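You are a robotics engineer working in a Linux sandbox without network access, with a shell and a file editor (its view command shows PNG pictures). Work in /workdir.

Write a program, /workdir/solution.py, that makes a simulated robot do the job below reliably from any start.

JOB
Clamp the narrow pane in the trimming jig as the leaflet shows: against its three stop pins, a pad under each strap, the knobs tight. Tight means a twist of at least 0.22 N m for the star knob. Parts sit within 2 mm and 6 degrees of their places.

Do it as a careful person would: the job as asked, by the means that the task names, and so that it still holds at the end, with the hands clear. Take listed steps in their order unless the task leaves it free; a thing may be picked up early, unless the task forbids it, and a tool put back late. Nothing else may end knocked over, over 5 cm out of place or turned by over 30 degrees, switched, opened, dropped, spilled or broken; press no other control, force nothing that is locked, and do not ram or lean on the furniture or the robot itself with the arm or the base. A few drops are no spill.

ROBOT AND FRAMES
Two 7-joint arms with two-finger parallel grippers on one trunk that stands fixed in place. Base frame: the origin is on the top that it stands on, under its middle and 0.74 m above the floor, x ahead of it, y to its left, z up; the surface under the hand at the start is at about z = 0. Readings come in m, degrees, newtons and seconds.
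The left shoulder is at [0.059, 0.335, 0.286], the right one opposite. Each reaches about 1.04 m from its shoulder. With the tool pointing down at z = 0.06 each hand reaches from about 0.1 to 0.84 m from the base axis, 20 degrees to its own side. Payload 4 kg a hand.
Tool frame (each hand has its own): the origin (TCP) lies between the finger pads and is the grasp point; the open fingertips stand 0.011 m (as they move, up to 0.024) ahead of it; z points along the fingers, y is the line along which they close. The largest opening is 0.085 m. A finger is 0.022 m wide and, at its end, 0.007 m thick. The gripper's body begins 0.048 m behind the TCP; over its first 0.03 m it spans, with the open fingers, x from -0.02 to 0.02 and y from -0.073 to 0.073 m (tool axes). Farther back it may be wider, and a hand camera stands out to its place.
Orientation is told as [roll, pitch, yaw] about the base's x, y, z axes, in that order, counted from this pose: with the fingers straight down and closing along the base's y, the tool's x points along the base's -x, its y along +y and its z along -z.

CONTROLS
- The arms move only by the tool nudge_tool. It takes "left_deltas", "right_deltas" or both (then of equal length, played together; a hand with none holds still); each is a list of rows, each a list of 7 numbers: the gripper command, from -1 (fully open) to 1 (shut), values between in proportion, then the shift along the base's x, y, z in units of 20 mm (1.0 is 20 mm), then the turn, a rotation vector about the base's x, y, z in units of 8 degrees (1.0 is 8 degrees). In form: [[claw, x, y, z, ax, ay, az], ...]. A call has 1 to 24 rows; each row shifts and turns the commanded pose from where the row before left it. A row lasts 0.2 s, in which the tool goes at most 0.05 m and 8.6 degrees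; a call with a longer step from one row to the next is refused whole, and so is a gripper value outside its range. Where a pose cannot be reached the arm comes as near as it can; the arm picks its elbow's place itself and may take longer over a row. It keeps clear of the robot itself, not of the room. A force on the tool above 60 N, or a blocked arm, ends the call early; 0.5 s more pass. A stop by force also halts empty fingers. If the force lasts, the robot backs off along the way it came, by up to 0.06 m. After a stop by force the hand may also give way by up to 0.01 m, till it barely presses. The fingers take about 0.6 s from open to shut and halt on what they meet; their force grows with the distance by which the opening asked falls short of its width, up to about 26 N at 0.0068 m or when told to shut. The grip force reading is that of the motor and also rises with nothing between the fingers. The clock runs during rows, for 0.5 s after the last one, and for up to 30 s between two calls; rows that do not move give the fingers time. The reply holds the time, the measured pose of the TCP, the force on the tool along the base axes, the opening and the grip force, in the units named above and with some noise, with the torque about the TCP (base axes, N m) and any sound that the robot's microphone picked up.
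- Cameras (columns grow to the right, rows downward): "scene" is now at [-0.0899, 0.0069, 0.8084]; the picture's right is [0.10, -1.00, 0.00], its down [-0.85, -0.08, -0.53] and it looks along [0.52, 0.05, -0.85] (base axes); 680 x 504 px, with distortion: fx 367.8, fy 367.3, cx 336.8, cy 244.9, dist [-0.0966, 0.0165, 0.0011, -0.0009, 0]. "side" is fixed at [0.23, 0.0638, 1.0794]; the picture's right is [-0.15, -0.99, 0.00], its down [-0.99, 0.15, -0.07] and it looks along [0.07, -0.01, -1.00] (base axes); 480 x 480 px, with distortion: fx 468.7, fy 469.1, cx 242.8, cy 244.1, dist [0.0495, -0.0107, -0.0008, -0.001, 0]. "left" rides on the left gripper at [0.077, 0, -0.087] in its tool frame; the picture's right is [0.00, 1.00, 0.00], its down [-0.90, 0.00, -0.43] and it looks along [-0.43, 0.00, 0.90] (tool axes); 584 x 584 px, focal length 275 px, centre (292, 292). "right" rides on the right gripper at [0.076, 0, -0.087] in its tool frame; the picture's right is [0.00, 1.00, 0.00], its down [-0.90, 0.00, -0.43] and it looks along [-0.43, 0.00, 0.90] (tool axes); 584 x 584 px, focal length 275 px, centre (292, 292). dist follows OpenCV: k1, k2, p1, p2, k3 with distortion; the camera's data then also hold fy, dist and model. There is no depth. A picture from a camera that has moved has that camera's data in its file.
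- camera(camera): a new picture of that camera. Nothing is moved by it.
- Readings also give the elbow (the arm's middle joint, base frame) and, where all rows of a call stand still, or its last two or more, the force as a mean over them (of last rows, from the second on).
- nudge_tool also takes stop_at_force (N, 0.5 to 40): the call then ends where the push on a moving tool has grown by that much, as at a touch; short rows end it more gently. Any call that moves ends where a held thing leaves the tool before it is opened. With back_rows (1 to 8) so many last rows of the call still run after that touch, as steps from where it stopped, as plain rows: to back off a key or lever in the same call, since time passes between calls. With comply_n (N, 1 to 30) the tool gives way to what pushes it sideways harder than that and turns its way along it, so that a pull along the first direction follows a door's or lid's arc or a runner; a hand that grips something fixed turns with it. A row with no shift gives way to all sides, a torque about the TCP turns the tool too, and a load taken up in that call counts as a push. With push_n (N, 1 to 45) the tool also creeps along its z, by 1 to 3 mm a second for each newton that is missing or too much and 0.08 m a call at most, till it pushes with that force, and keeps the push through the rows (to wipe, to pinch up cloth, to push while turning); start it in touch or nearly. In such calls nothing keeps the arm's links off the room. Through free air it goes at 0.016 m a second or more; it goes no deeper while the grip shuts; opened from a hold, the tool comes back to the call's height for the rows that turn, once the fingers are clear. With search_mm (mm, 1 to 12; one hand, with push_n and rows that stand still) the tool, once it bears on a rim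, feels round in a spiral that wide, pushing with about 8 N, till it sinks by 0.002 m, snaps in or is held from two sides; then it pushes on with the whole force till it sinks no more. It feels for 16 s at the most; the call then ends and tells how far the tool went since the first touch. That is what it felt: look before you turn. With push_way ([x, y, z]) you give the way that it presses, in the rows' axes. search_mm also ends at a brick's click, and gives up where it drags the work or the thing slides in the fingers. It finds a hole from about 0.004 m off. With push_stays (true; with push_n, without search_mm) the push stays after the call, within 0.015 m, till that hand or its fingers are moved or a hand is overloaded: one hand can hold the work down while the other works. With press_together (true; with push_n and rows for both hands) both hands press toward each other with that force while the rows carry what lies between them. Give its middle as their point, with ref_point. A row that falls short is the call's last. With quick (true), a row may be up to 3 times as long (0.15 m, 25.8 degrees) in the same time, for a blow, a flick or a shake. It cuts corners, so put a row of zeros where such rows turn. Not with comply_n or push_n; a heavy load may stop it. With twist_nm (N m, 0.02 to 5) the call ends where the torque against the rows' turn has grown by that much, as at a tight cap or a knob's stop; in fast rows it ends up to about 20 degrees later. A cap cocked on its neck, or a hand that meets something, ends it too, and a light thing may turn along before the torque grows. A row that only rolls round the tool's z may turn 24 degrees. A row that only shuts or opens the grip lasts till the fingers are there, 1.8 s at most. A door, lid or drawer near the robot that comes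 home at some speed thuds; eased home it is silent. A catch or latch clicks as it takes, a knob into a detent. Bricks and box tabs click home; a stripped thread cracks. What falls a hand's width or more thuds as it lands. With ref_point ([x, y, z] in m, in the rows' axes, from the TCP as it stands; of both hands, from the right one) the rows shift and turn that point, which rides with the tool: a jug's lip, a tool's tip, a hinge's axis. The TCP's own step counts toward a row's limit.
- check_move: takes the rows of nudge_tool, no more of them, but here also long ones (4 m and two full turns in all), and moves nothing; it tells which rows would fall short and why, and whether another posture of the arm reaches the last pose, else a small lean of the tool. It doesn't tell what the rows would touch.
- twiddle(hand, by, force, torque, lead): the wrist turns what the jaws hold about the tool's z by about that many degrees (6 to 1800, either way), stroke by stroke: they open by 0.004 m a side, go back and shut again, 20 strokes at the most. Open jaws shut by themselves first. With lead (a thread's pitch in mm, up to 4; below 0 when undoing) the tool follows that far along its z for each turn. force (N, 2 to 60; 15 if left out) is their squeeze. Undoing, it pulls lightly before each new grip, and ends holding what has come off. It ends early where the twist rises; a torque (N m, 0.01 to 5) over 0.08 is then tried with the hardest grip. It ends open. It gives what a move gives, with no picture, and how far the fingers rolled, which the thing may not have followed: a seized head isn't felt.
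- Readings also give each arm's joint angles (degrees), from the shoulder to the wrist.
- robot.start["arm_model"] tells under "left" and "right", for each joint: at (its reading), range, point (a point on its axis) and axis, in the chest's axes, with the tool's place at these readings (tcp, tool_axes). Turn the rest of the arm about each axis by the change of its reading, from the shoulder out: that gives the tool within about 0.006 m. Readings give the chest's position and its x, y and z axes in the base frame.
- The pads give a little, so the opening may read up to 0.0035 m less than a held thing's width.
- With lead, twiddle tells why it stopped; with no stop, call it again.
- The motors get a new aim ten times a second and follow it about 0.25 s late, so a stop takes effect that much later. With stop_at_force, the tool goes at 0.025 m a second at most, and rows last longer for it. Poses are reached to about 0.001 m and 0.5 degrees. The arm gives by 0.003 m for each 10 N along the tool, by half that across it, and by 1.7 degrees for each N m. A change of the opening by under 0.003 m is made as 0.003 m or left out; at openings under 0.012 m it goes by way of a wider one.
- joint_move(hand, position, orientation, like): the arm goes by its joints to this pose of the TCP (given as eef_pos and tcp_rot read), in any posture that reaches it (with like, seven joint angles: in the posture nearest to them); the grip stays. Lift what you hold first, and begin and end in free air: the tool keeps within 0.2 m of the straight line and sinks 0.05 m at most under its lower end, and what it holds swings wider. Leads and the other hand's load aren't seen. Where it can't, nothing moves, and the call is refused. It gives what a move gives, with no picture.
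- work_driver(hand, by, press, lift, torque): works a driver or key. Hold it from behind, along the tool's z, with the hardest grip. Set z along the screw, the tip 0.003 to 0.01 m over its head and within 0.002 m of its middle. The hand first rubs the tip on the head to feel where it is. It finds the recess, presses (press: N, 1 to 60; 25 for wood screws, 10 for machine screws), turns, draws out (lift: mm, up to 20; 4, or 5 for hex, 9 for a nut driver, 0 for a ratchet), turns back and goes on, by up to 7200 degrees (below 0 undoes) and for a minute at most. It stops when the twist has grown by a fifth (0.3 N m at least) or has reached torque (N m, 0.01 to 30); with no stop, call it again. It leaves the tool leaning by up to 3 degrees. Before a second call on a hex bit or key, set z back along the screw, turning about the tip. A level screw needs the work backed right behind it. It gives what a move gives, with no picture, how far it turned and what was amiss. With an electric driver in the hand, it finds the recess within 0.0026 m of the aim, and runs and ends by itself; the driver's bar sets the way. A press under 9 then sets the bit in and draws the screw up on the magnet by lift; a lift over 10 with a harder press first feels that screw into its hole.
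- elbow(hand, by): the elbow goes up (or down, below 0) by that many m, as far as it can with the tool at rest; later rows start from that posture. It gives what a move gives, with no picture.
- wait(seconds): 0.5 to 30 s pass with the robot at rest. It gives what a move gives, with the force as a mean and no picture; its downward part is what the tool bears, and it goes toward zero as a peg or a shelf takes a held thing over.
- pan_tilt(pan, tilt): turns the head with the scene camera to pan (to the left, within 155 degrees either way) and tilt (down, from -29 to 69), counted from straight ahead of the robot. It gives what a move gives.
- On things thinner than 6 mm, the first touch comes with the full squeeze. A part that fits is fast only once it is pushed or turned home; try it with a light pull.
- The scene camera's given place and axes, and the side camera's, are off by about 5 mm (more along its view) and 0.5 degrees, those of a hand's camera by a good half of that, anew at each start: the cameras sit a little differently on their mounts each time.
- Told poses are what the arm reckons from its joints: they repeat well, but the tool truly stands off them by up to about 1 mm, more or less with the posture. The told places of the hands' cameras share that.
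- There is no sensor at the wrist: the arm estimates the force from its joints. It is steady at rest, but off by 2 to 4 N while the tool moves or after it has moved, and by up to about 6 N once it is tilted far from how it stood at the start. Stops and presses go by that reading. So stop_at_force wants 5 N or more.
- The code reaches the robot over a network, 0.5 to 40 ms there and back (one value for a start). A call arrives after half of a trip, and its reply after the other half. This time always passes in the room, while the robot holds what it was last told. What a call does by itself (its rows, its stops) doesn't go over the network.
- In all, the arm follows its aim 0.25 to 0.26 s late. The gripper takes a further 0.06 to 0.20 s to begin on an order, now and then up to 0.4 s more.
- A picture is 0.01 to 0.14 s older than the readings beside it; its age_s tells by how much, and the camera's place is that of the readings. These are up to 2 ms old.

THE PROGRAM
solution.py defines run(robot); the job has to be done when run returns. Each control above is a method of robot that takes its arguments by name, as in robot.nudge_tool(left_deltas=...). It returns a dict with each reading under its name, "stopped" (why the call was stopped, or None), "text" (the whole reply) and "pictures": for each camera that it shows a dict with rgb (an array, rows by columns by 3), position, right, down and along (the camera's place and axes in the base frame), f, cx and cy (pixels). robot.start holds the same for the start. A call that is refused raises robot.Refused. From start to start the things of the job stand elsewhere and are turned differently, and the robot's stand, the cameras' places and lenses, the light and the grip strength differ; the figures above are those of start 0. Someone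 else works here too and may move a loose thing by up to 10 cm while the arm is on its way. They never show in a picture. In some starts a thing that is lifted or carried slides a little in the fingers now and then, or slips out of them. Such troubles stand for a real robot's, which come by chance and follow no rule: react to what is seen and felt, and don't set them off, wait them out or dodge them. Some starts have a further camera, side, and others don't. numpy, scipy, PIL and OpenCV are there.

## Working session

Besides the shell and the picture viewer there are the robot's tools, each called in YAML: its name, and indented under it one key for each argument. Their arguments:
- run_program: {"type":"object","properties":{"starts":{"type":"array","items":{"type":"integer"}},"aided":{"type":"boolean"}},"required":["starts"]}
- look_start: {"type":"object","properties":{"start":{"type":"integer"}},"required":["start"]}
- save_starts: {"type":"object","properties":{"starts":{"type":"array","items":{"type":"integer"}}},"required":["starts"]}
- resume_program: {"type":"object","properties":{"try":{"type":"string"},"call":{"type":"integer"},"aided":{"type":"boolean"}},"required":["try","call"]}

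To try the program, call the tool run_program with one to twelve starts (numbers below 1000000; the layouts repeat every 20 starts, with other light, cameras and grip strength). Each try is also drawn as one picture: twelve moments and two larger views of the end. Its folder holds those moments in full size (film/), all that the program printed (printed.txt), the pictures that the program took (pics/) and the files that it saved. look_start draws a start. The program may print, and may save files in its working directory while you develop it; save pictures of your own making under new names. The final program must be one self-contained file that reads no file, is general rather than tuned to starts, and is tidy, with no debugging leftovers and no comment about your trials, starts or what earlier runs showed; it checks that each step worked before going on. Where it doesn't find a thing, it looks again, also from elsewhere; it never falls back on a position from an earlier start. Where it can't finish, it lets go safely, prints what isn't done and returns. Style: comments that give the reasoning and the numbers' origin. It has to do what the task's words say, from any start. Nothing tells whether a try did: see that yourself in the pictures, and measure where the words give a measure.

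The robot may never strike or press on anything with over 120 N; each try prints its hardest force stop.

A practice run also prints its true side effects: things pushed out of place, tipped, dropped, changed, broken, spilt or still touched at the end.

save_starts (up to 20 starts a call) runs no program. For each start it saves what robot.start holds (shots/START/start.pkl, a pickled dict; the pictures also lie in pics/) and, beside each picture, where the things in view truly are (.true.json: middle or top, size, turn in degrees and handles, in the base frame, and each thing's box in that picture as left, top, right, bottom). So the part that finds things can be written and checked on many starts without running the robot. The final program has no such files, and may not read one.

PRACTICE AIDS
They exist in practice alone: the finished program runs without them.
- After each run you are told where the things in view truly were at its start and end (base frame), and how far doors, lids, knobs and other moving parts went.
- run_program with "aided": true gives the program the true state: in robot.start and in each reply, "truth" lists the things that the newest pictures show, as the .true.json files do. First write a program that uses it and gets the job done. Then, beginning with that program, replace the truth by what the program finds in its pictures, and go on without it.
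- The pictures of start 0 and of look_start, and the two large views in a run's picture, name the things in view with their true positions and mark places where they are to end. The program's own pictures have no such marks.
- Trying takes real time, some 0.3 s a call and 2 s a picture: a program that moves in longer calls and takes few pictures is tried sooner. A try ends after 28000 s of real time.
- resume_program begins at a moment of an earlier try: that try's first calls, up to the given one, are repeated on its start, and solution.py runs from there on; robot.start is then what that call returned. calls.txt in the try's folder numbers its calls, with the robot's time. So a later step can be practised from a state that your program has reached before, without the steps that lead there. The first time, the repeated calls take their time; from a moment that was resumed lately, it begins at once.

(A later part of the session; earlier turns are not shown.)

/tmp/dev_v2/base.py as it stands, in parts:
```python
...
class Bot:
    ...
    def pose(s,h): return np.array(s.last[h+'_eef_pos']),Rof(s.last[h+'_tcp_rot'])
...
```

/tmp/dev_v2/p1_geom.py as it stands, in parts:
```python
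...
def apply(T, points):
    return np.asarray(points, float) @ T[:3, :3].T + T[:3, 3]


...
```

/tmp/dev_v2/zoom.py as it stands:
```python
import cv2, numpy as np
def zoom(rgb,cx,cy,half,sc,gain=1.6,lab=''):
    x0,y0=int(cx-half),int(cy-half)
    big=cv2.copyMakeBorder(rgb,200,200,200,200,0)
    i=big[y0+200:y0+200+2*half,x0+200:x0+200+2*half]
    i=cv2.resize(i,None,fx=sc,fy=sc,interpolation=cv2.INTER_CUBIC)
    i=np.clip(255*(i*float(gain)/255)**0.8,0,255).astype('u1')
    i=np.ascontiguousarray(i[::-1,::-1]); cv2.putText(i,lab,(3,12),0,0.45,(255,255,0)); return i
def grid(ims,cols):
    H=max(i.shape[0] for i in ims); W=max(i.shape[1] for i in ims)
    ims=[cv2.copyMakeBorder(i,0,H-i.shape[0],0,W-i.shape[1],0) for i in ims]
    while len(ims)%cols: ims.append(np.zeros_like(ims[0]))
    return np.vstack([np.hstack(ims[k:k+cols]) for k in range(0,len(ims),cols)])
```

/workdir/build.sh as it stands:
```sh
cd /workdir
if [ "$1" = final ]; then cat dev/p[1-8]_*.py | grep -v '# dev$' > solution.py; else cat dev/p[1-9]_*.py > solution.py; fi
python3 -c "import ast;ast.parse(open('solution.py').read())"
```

```bash
cd /workdir && cat dev/p8_job.py dev/p9_dev.py dev/replay.py
```

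```text
# ----------------------------------------------------------------------------
# The job.
# ----------------------------------------------------------------------------
TWIST = 0.4  # N m: the 0.22 asked for, and room for the wrist's error of about 0.1


class Job:
    def __init__(self, robot):
        self.robot, self.bench = robot, Bench(robot)
        self.ways = Ways(self.bench)
        self.upset = False  # whether a step broke off, so that a hand may be anywhere

    # ---- Finding things ----
    def get_ready(self):
        bench = self.bench
        for hand in bench.hands:
            hand.rise(hand.berth[2] - 15)
        for hand in sorted(bench.hands, key=lambda hand: norm(hand.tool[:3, 3] - hand.berth)):
            self.ways.park(hand)
        for pan in (0, -20, 20):
            if bench.jig is None:
                view = bench.overview(pan)
                bench.jig = find_jig(view)
        if bench.jig is None:
            raise Trouble("the jig isn't to be seen")
        bench.leaflet = find_leaflet(view)
        bench.clutter = find_clutter(view, bench.standing())
        for hand in bench.hands[::-1]:
            if hand.mount is None:
                seen = bench.jig
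                self.calibrate(hand)
                view.frame = flat(*(bench.jig - seen)[:2, 3]) @ view.frame
        bench.leaflet = find_leaflet(view)
        bench.notice(view)

    def calibrate(self, hand):
        """A hand's camera sits some 3 mm and 0.3 degrees off its told place.  Seen with the wrist
        at four turns, the jig stays put only under the camera's true place."""
        bench, traces = self.bench, []
        rolls = np.array([135, 45, -45, -135]) * np.sign(hand.joints[6] or 1)
        self.ways.go(*self.ways.overhead([hand], apply(bench.jig, (0, 0, 135)), roll=rolls[0]))
        for roll in rolls:
            hand.glide(hand.aim @ flat(0, 0, 0, (roll - hand.joints[6]) * hand.arm.signs[6]))
            view = bench.look(hand)
            T, _ = best_move(view, JIG, bench.jig, plane_moves(bench.jig, (20, 1.5), (20, 1.5), (2, 0.7)))
            T, quality = fit([view], JIG, T, (5, 5, 5, 1, 1, 1), reaches=(5, 3, 2, 1.2, 1))
            print("      cal view", T[:3, 3].round(1), round(quality, 2), hand.joints)  # dev
            if quality > 0.5:
                traces.append(Trace(view, JIG, T).match(1))
                bench.jig = flat(*T[:2, 3], PLATE, heading(T[:, 0]))
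        if len(traces) < 3:
            raise Trouble(f"the {hand.side} camera didn't see the jig well enough")

        def poses(x):
            return pose(x[:3], x[3:6]), bench.jig @ flat(x[6], x[7], 0, x[8])

        def misfit(x):
            mount, jig = poses(x)
            return np.concatenate([trace.misfit(inv(trace.view.told @ mount) @ jig) for trace in traces])

        x, weight = np.zeros(9), np.concatenate([trace.weight * trace.trust for trace in traces])
        for scale in (20, 3, 0.5, 0.5):
            x = robust_step(misfit, weight, x, (4, 4, 4, 0.5, 0.5, 0.5, 9, 9, 3), scale)
        print("   cal", hand.side, x.round(3), np.median(np.abs(misfit(x))).round(2), np.r_[poses(x)[1][:3, 3], heading(poses(x)[1][:, 0])].round(3))  # dev
        if np.median(np.abs(misfit(x))) > 0.6:
            raise Trouble(f"the {hand.side} camera's views of the jig don't agree")
        hand.mount, bench.jig = poses(x)

    def look_round(self, hand):
        """Open the hand, which frees its camera's view, and take in what lies under it."""
        if hand.asked < OPEN:
            hand.grip(OPEN)
        else:
            hand.glide(hand.aim)
        view = self.bench.look(hand)
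        self.bench.notice(view)
        return view

    def search(self, kind):
        """Look for a missing part: over the jig, from the head, then from the hands all over the bench."""
        bench = self.bench
        x, y = bench.jig[:2, 3]
        places = [(x, y + dy, 250) for dy in (250, -250, 500, -500)] + [(180, y + dy, 250) for dy in (150, -150)]
        for where in [(x, y, 200), 0, 30, -30, *places]:
            if np.ndim(where):
                try:
                    hand, T, joints = self.ways.overhead(bench.hands, where)
                except Trouble:
                    continue
                self.ways.go(hand, T, joints)
                self.look_round(hand)
            else:
                for hand in bench.hands:
                    self.ways.park(hand)
                bench.notice(bench.overview(where))
            if bench.loose(kind):
                return
        raise Trouble(f"no loose {kind.name} is to be seen")

    def inspect(self, seats):
        """Measure parts in the jig from several sides, till each has been seen to sit right.
        One that never does counts as loose again, or as lost if it wasn't found at all."""
        bench, doubtful, found = self.bench, set(seats), {}
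        middle = np.mean([seat.pose[:2, 3] for seat in seats], 0)
        for yaws in ((0, 30, -30), (180, 150, 210), (90, 60, 120), (270, 240, 300)):
            hand, T, joints = self.ways.overhead(bench.hands, apply(bench.jig, (*middle, 125)), yaws)
            self.ways.go(hand, T, joints)
            hand.grip(OPEN)
            view = bench.look(hand)
            for seat, there in bench.judge(view).items():
                found[seat] = there or found.get(seat, False)
                if seat.good:
                    doubtful.discard(seat)
            if not doubtful:
                return
        for seat in doubtful & set(found):
            seat.misplaced = True
            if not found[seat]:
                bench.remove(seat.thing)
        bench.notice(view)

    # ---- Handling ----
    def pick(self, things, seat):
        """Take up one of some things, with a grip that suits its seat (if any).  Returns the hand."""
        bench, hand, high = self.bench, None, None
        for _ in range(6):
            thing, stance = self.choose(things, seat)
            if stance.hand is hand and is_over(hand, stance.tool):
                break
            hand = stance.hand
            print("   pick", thing.kind.name, thing.rest.name, thing.middle.round(), hand.side, "lean %.0f cost %.1f spare %d" % (lean_of(stance.tool), stance.cost, stance.spare))  # dev
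            self.ways.go(hand, raised(stance.tool, HOVER), stance.joints)
            high = self.look_round(hand)
            if thing not in bench.seated():
                things = sorted(bench.loose(thing.kind), key=lambda other: norm(other.middle - thing.middle))
        else:
            raise Trouble(f"the {thing.kind.name} doesn't stay where it was seen")
        # A second picture from just above it gives its height too, and shows that it is still there.
        kind, grasp = thing.kind, inv(stance.tool) @ thing.T
        hand.grip(stance.width + stance.spare)
        hand.glide(raised(stance.tool, 25), stop_at_force=10)
        T, quality = fit([high, bench.look(hand)], kind.shape, thing.T, (5, 5, 1, 0, 0, 5 * bool(thing.rest.period)),
                         others=bench.standing(thing))
        print("      two views", (T - thing.T)[:3, 3].round(2), round(quality, 2), T[:3, 3].round(1), round(heading(T[:, 0]), 1))  # dev
        if quality < 0.5:
            raise Trouble(f"the {kind.name} is no longer where it was")
        thing.T = T
        hand.glide(T @ inv(grasp), stop_at_force=TOUCH + 2)
        hand.settle(T @ inv(grasp), (0, 0, tip_reach(stance.width)), 0.6)
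        hand.grip(0)
        hand.glide(hand.aim)
        print("      gripped", hand.opening, hand.reading("wrist_force"))  # dev
        if abs(hand.opening - stance.width) > 4:
            raise Trouble(f"the {hand.side} hand missed the {kind.name}")
        bench.remove(thing)
        hand.load, hand.grasp, hand.width = thing, inv(hand.tool) @ thing.T, hand.opening
        hand.rise(OVER_JIG if bench.on_jig(thing.middle, 30) else CARRY + 4)
        self.check_load(hand, bench.look(hand))
        return hand

    def choose(self, things, seat):
        """The first of some things that a hand can get at, and how."""
        if not things:
            raise Trouble("the part is no longer where it was")
        for thing in things:
            stance = Planner(self.ways, thing, seat).pick()
            if stance:
                return thing, stance
        raise Trouble(f"no hand can get at the {things[0].kind.name}")

    def check_load(self, hand, view):
        """See how the load sits in the fingers.  One picture tells its distance only within 1.5 mm,
        so its depth in the hand and its tilt are kept unless it has plainly slid."""
        tool, shape = hand.tool, hand.load.kind.shape
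        T, tips = tool @ hand.grasp, tool @ flat(0, 0, tip_reach(hand.width) - 5)
        kept, quality = fit([view], shape, T, (1, 1, 0, 0, 0, 1), tips, reaches=(2, 1.2, 1))
        slid, _ = best_move(view, shape, T, plane_moves(tips @ pose(turn=(90, 0, 0)), (10, 0.8), (10, 0.8), (20, 2)), blur=1.0)
        slid, better = fit([view], shape, slid, (3, 0.3, 3, 0.3, 8, 0.3), tips, reaches=(2, 1.2, 1))
        change = inv(tips) @ slid @ inv(T) @ tips
        print("      load kept", (inv(tips) @ kept @ inv(T) @ tips)[:3, 3].round(2), round(quality, 2), "slid", change[:3, 3].round(2), turn_of(change).round(1), round(better, 2), hand.opening)  # dev
        if better > quality + 0.04 and (norm(change[:3, 3]) > 2.2 or norm(turn_of(change)) > 3.5 or better > quality + 0.15):
            kept, quality = slid, better
            print("      SLID")  # dev
        if quality < 0.4:
            raise Trouble(f"the {hand.load.kind.name} isn't seen well in the hand")
        hand.grasp = inv(tool) @ kept

    def put(self, hand, seat):
        """Put the load into a seat if there is one and the grip suits it, else onto the bench."""
        bench, thing = self.bench, hand.load
        stance, seated = Planner(self.ways, thing, seat).put(hand)
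        print("   put", thing.kind.name, "in " + seat.name if seated else "on the bench", stance.tool[:3, 3].round(), "lean %.0f cost %.1f spare %d" % (lean_of(stance.tool), stance.cost, stance.spare))  # dev
        goal = stance.tool @ hand.grasp
        rise = OVER_JIG - goal[2, 3] if seated else CARRY + 4
        self.ways.go(hand, raised(stance.tool, rise), stance.joints)
        hand.glide(hand.aim)
        if seated:
            self.check_load(hand, bench.look(hand))
            goal = raised(goal, -seat.drop)
            self.insert(hand, seat, inv(bench.jig) @ goal)
        else:
            # It may have slid down in the fingers; the touch ends the way in any case.
            hand.glide(raised(stance.tool, 15), stop_at_force=10)
            hand.move(raised(stance.tool, -1), step=4, stop_at_force=TOUCH)
        hand.load = None
        hand.grip(hand.width + min(stance.spare, 8))
        hand.rise(110)
        if seated:
            hand.grip(OPEN)
            seat.thing, seat.misplaced = Thing(thing.kind, thing.kind.rests[0], goal, 1.0, 0.0), False
            bench.judge(bench.look(hand))
        else:
            self.look_round(hand)

    def insert(self, hand, seat, goal):
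        """Lower the load to a pose (jig's frame), all but the last bit, which it drops."""
        bench = self.bench
        # The pane comes down clear of the pins and is then slid against them.
        aside = np.array([2.5, -2.5, 0]) * (seat.kind is PANE)
        goal = pose(aside) @ goal
        hand.glide(raised(bench.jig @ goal @ inv(hand.grasp), seat.entry + 8), stop_at_force=10)
        view = bench.look(hand)
        self.check_load(hand, view)
        jig = bench.refit_jig(view)
        target = jig @ goal @ inv(hand.grasp)
        hand.settle(raised(target, seat.entry + 2.5), hand.grasp[:3, 3])

        def lower():
            stopped = hand.shift((0, 0, target[2, 3] + seat.drop - hand.tool[2, 3]), step=4, stop_at_force=TOUCH + 1)
            print("      lowered", (apply(hand.tool, hand.grasp[:3, 3]) - apply(target, hand.grasp[:3, 3])).round(2), hand.reading("wrist_force"), stopped)  # dev
            return hand.tool[2, 3] - target[2, 3]

        height = lower()
        if seat.kind in (PIN, STRAP, KNOB) and height > seat.entry - 2.5:
            # It stands on the rim of its hole, or on the end of its stud.
            hand.move(hand.aim, still=2, push_n=10, search_mm=3, push_way=[0, 0, -1])
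            print("      searched", (apply(hand.tool, hand.grasp[:3, 3]) - apply(target, hand.grasp[:3, 3])).round(2), hand.reading("wrist_force"))  # dev
            height = hand.tool[2, 3] - target[2, 3]
            if height > seat.drop + 2:
                height = lower()
        # Half way in is enough for a pin or a knob: it slides on when the fingers let it go.
        if height > (seat.entry * 0.55 if seat.kind in (PIN, KNOB) else 4):
            raise Trouble(f"the {seat.name} stands {height:.0f} mm too high")
        if seat.kind is PANE:
            # 0.7 mm more than the way aside: the pins stand 0.3 mm off, and the arm gives.
            hand.shift(jig[:3, :3] @ aside * -1.28 + 0.6 * EZ * (height > seat.drop + 0.7), step=1, stop_at_force=10)
            hand.shift((0, 0, -1.2))
            print("      against", (apply(hand.tool, hand.grasp[:3, 3]) - apply(target, hand.grasp[:3, 3])).round(2), hand.reading("wrist_force"))  # dev

    def gauge(self, hand, seat):
        """How high a knob stands on its stud, and the jig as this hand sees it."""
        bench = self.bench
        view = bench.look(hand)
        jig = bench.refit_jig(view)
        T = jig @ seat.pose
        moves = np.array([T @ flat(0, 0, z - THREAD, turn) @ inv(T)
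                          for z in np.arange(STRAP_TOP - 2, STUD_TOP, 0.5) for turn in range(0, 60, 4)])
        T, quality = fit([view], KNOB.shape, best_move(view, KNOB.shape, T, moves, blur=1.0)[0], (0.05, 0.05, 3, 0, 0, 10), reaches=(2, 1.2, 1))
        print("      gauge", (inv(jig @ seat.pose) @ T)[:2, 3].round(2), round(T[2, 3] - jig[2, 3], 2), round(quality, 2))  # dev
        if quality < 0.45:
            seat.good = False
            raise Trouble(f"the {seat.name} isn't seen on its stud")
        seat.thing.T = bench.jig @ inv(jig) @ T
        return T[2, 3] - jig[2, 3], jig

    def tighten(self, seat):
        """Run a knob down its stud till the twist holds it, and see that it then bears on the strap."""
        bench, grip = self.bench, KNOB.grips[0]
        above = grip.point[2] - grip.bite + tip_reach(grip.width)
        # The wrist's strokes run 144 degrees down from here, about the middle of its range.
        hand, T, joints = self.ways.overhead(bench.hands, apply(bench.jig @ seat.pose, (0, 0, above + 35)), roll=72)
        self.ways.go(hand, T, joints)
        hand.grip(grip.width + 16)
        height, jig = self.gauge(hand, seat)
        for _ in range(8):
            # The hand follows less far than the knob sinks, so it is set anew every few turns.
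            T[:3, 3] = apply(jig, (*seat.pose[:2, 3], height + above))
            hand.glide(T, stop_at_force=10)
            hand.settle(T, (0, 0, 0), 0.5)
            reply = hand.call("twiddle", hand=hand.side, by=864, lead=PITCH, torque=TWIST)
            print("      twiddle", {k: v for k, v in reply.items() if not k.startswith(("left", "right", "chest", "head", "text", "pictures", "truth"))}, hand.joints, (hand.tool - T)[:3, 3].round(1))  # dev
            hand.aim, hand.asked = hand.tool, hand.opening
            before, (height, jig) = height, self.gauge(hand, seat)
            firm = "twist" in (reply["stopped"] or "")
            if firm and abs(height - before) < 0.6:
                break
        else:
            raise Trouble(f"the {seat.name} doesn't come tight")
        if height > STRAP_TOP + 1.5:
            raise Trouble(f"the {seat.name} jams {height - STRAP_TOP:.0f} mm over its strap")
        seat.tight = True
        hand.rise(130)

    # ---- The steps ----
    def advance(self, seat):
        """Do the next thing that a seat needs."""
        bench = self.bench
        if seat.good:
            self.tighten(seat)
        elif seat.thing and not seat.misplaced:
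            self.inspect([seat])
        elif bench.covers(seat):
            self.put(self.pick([bench.covers(seat)[0].thing], None), None)
        elif seat.thing:
            self.put(self.pick([seat.thing], seat), seat)
        else:
            if not bench.loose(seat.kind):
                self.search(seat.kind)
            self.put(self.pick(bench.loose(seat.kind), seat), seat)

    def recover(self):
        """After a step broke off: get clear, put down what is still held, and look at what happened."""
        for hand in self.bench.hands:
            if hand.load or not hand.is_parked:
                hand.aim = hand.tool
                if not hand.load and hand.asked < hand.opening - 1:
                    hand.grip(hand.opening + 8)
                hand.rise(OVER_JIG if hand.load else 130)
                if hand.load:
                    self.put(hand, None)
                elif hand.mount is not None:
                    self.bench.judge(self.look_round(hand))

    def work(self):
        bench, ready, troubles = self.bench, False, 0
        # Twelve steps do the job when all goes well.
        for _ in range(80):
            seat = next((seat for seat in bench.seats if not (seat.good and seat.tight)), None)
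            print("== %s t=%.0f" % (seat and seat.name, bench.readings["t"]))  # dev
            try:
                if self.upset:
                    self.recover()
                    self.upset = False
                elif not ready:
                    self.get_ready()
                    ready = True
                elif seat:
                    self.advance(seat)
                else:
                    self.inspect(bench.seats)
                    if all(seat.good for seat in bench.seats):
                        return
            except (Trouble, self.robot.Refused) as trouble:
                print(f"Trouble: {trouble}.")
                self.upset, troubles = True, troubles + 1
                if troubles > 12: return

    def finish(self):
        """Leave the hands empty and clear, and tell how the job stands."""
        for hand in self.bench.hands:
            try:
                if hand.load:
                    hand.aim = hand.tool
                    hand.move(raised(hand.aim, -hand.aim[2, 3]), stop_at_force=TOUCH)
                    hand.load = None
                    hand.grip(hand.opening + 8)
                hand.rise(130)
                self.ways.park(hand)
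            except (Trouble, self.robot.Refused) as trouble:
                print(f"Trouble: {trouble}.")
        left = [seat.name + (" (not tight)" if seat.good else "") for seat in self.bench.seats if not (seat.good and seat.tight)]
        print("Not done: " + ", ".join(left) + "." if left else "The pane is clamped.")


def run(robot):
    job = Job(robot)
    job.work()
    job.finish()


# ---- development only ----
import pickle, time
_run = run
class Recorder:
    def __init__(s, robot):
        s.r, s.start, s.Refused, s.log, s.last, s.n = robot, robot.start, robot.Refused, [], dict(robot.start), 0
    def __getattr__(s, name):
        def call(**kw):
            s.n += 1
            r = getattr(s.r, name)(**kw)
            s.last.update(r)
            if name == 'camera':
                s.log.append(dict(n=s.n, cam=kw['camera'], read={k: v for k, v in s.last.items() if k not in ('pictures', 'text', 'arm_model')}))
                print('      [pic %d call %d]' % (len(s.log) - 1, s.n))
            return r
        return call
def run(robot):
    np.set_printoptions(suppress=True, linewidth=200)
    rec = Recorder(robot); t0 = time.time(); c0 = time.process_time()
    try: _run(rec)
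    finally:
        pickle.dump(dict(log=rec.log, arm_model=robot.start.get('arm_model')), open('log.pkl', 'wb'))
        print('real %.0f cpu %.0f' % (time.time() - t0, time.process_time() - c0))
import pickle, json, glob, cv2, numpy as np, sys, os
exec(''.join(open(f).read() for f in sorted(glob.glob('/workdir/dev/p[1-8]_*.py'))))
exec(open('/workdir/dev/zoom.py').read())
np.set_printoptions(precision=2,suppress=True,linewidth=200)
def load(run):
    d=glob.glob(f'/workdir/runs/{run}_*')[0]
    L=pickle.load(open(d+'/log.pkl','rb'))
    fs=[f for f in sorted(glob.glob(d+'/pics/*.png'),key=lambda f:int(os.path.basename(f).split('_')[0])) if not os.path.basename(f).startswith('000_')]
    for l,f in zip(L['log'],fs): l['file']=f
    return L
def picture(l):
    p=json.load(open(l['file'][:-4]+'.json')); p['rgb']=cv2.imread(l['file'])[:,:,::-1].copy(); return p
class Fake:
    class Refused(Exception): pass
    def __init__(s,L):
        s.L=L; s.start=dict(L['log'][0]['read'],arm_model=L['arm_model']); s.i=0
    def camera(s,camera): 
        l=s.L['log'][s.i]; return dict(pictures={camera:picture(l)})
def at(bench,i):
    bench.robot.i=i; l=bench.robot.L['log'][i]; bench.readings.update(l['read'])
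    h={h.side:h for h in bench.hands}.get(l['cam'])
    return bench.look(h)
def draw(v,items,gain=1.5,sc=3,half=110,centre=None,lab=''):
    """items: (shape,T[,others])"""
    c=v.project(items[0][1][:3,3]) if centre is None else np.array(centre)
    x0,y0=int(c[0]-half),int(c[1]-half)
    big=cv2.copyMakeBorder(v.rgb,400,400,400,400,0)
    i=cv2.resize(big[y0+400:y0+400+2*half,x0+400:x0+400+2*half],None,fx=sc,fy=sc,interpolation=cv2.INTER_CUBIC)
    i=np.ascontiguousarray(np.clip(255*(np.maximum(i,0)*gain/255)**0.8,0,255).astype('u1')[:,:,::-1])
    for it in items:
        t=Trace(v,*it).match(1)
        for p,tr,o in zip(t.uv,t.trust,t.offset):
            q=(p-(x0,y0)+0.5)*sc-0.5; g=tr*np.exp(-0.5*(o/0.8)**2)
            cv2.circle(i,(int(round(q[0])),int(round(q[1]))),1,(0,int(255*g),int(255*(1-g))),-1)
    cv2.putText(i,lab,(3,14),0,0.5,(0,255,255))
    return i
def setup(run):
    import re
    L=load(run); job=Job(Fake(L)); b=job.bench
    txt=open(glob.glob(f'/workdir/runs/{run}_*')[0]+'/printed.txt').read()
    for h in b.hands:
        m=re.search(r'cal %s \[(.*?)\] \S+ \[(.*?)\]'%h.side,txt)
        if m:
            x=np.array(m.group(1).split(),float); h.mount=pose(x[:3],x[3:6]); b.jig=flat(*np.array(m.group(2).split(),float))
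    return L,job,b
```

```bash
cd /workdir && python3 - <<'E'
import re
p='dev/p8_job.py'; s=open(p).read()
s=s.replace("""            T[:3, 3] = apply(jig, (*seat.pose[:2, 3], height + above))
""","""            T = pose(apply(jig, (*seat.pose[:2, 3], height + above)) - T[:3, 3]) @ T
""")
open(p,'w').write(s)
E
sh build.sh; grep -n "slipped\|fell short\|stopped" runs/007_start4/printed.txt | head -20; cat runs/007_start4/calls.txt | sed -n 1,5p
```

```text
121:      stopped: stopped (left hand): the held thing left the tool; the commanded pose is now the measured one
122:Trouble: the stop pin slipped out of the left hand.
124:Trouble: the left arm fell short of [476. 302. 154.].
418:Trouble: the right arm fell short of [399.  44.  92.].
437:Trouble: the right arm fell short of [399.  44.  92.].
456:Trouble: the right arm fell short of [399.  44.  92.].
475:Trouble: the right arm fell short of [399.  44.  92.].
494:Trouble: the right arm fell short of [399.  44.  92.].
513:Trouble: the right arm fell short of [399.  44.  92.].
532:Trouble: the right arm fell short of [399.  44.  92.].
551:Trouble: the right arm fell short of [399.  45.  92.].
570:Trouble: the right arm fell short of [399.  44.  92.].
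589:Trouble: the right arm fell short of [400.  44.  92.].
1 1.2 s nudge_tool
2 2.1 s nudge_tool
3 5.1 s joint_move
4 7.0 s joint_move
5 9.1 s joint_move
```

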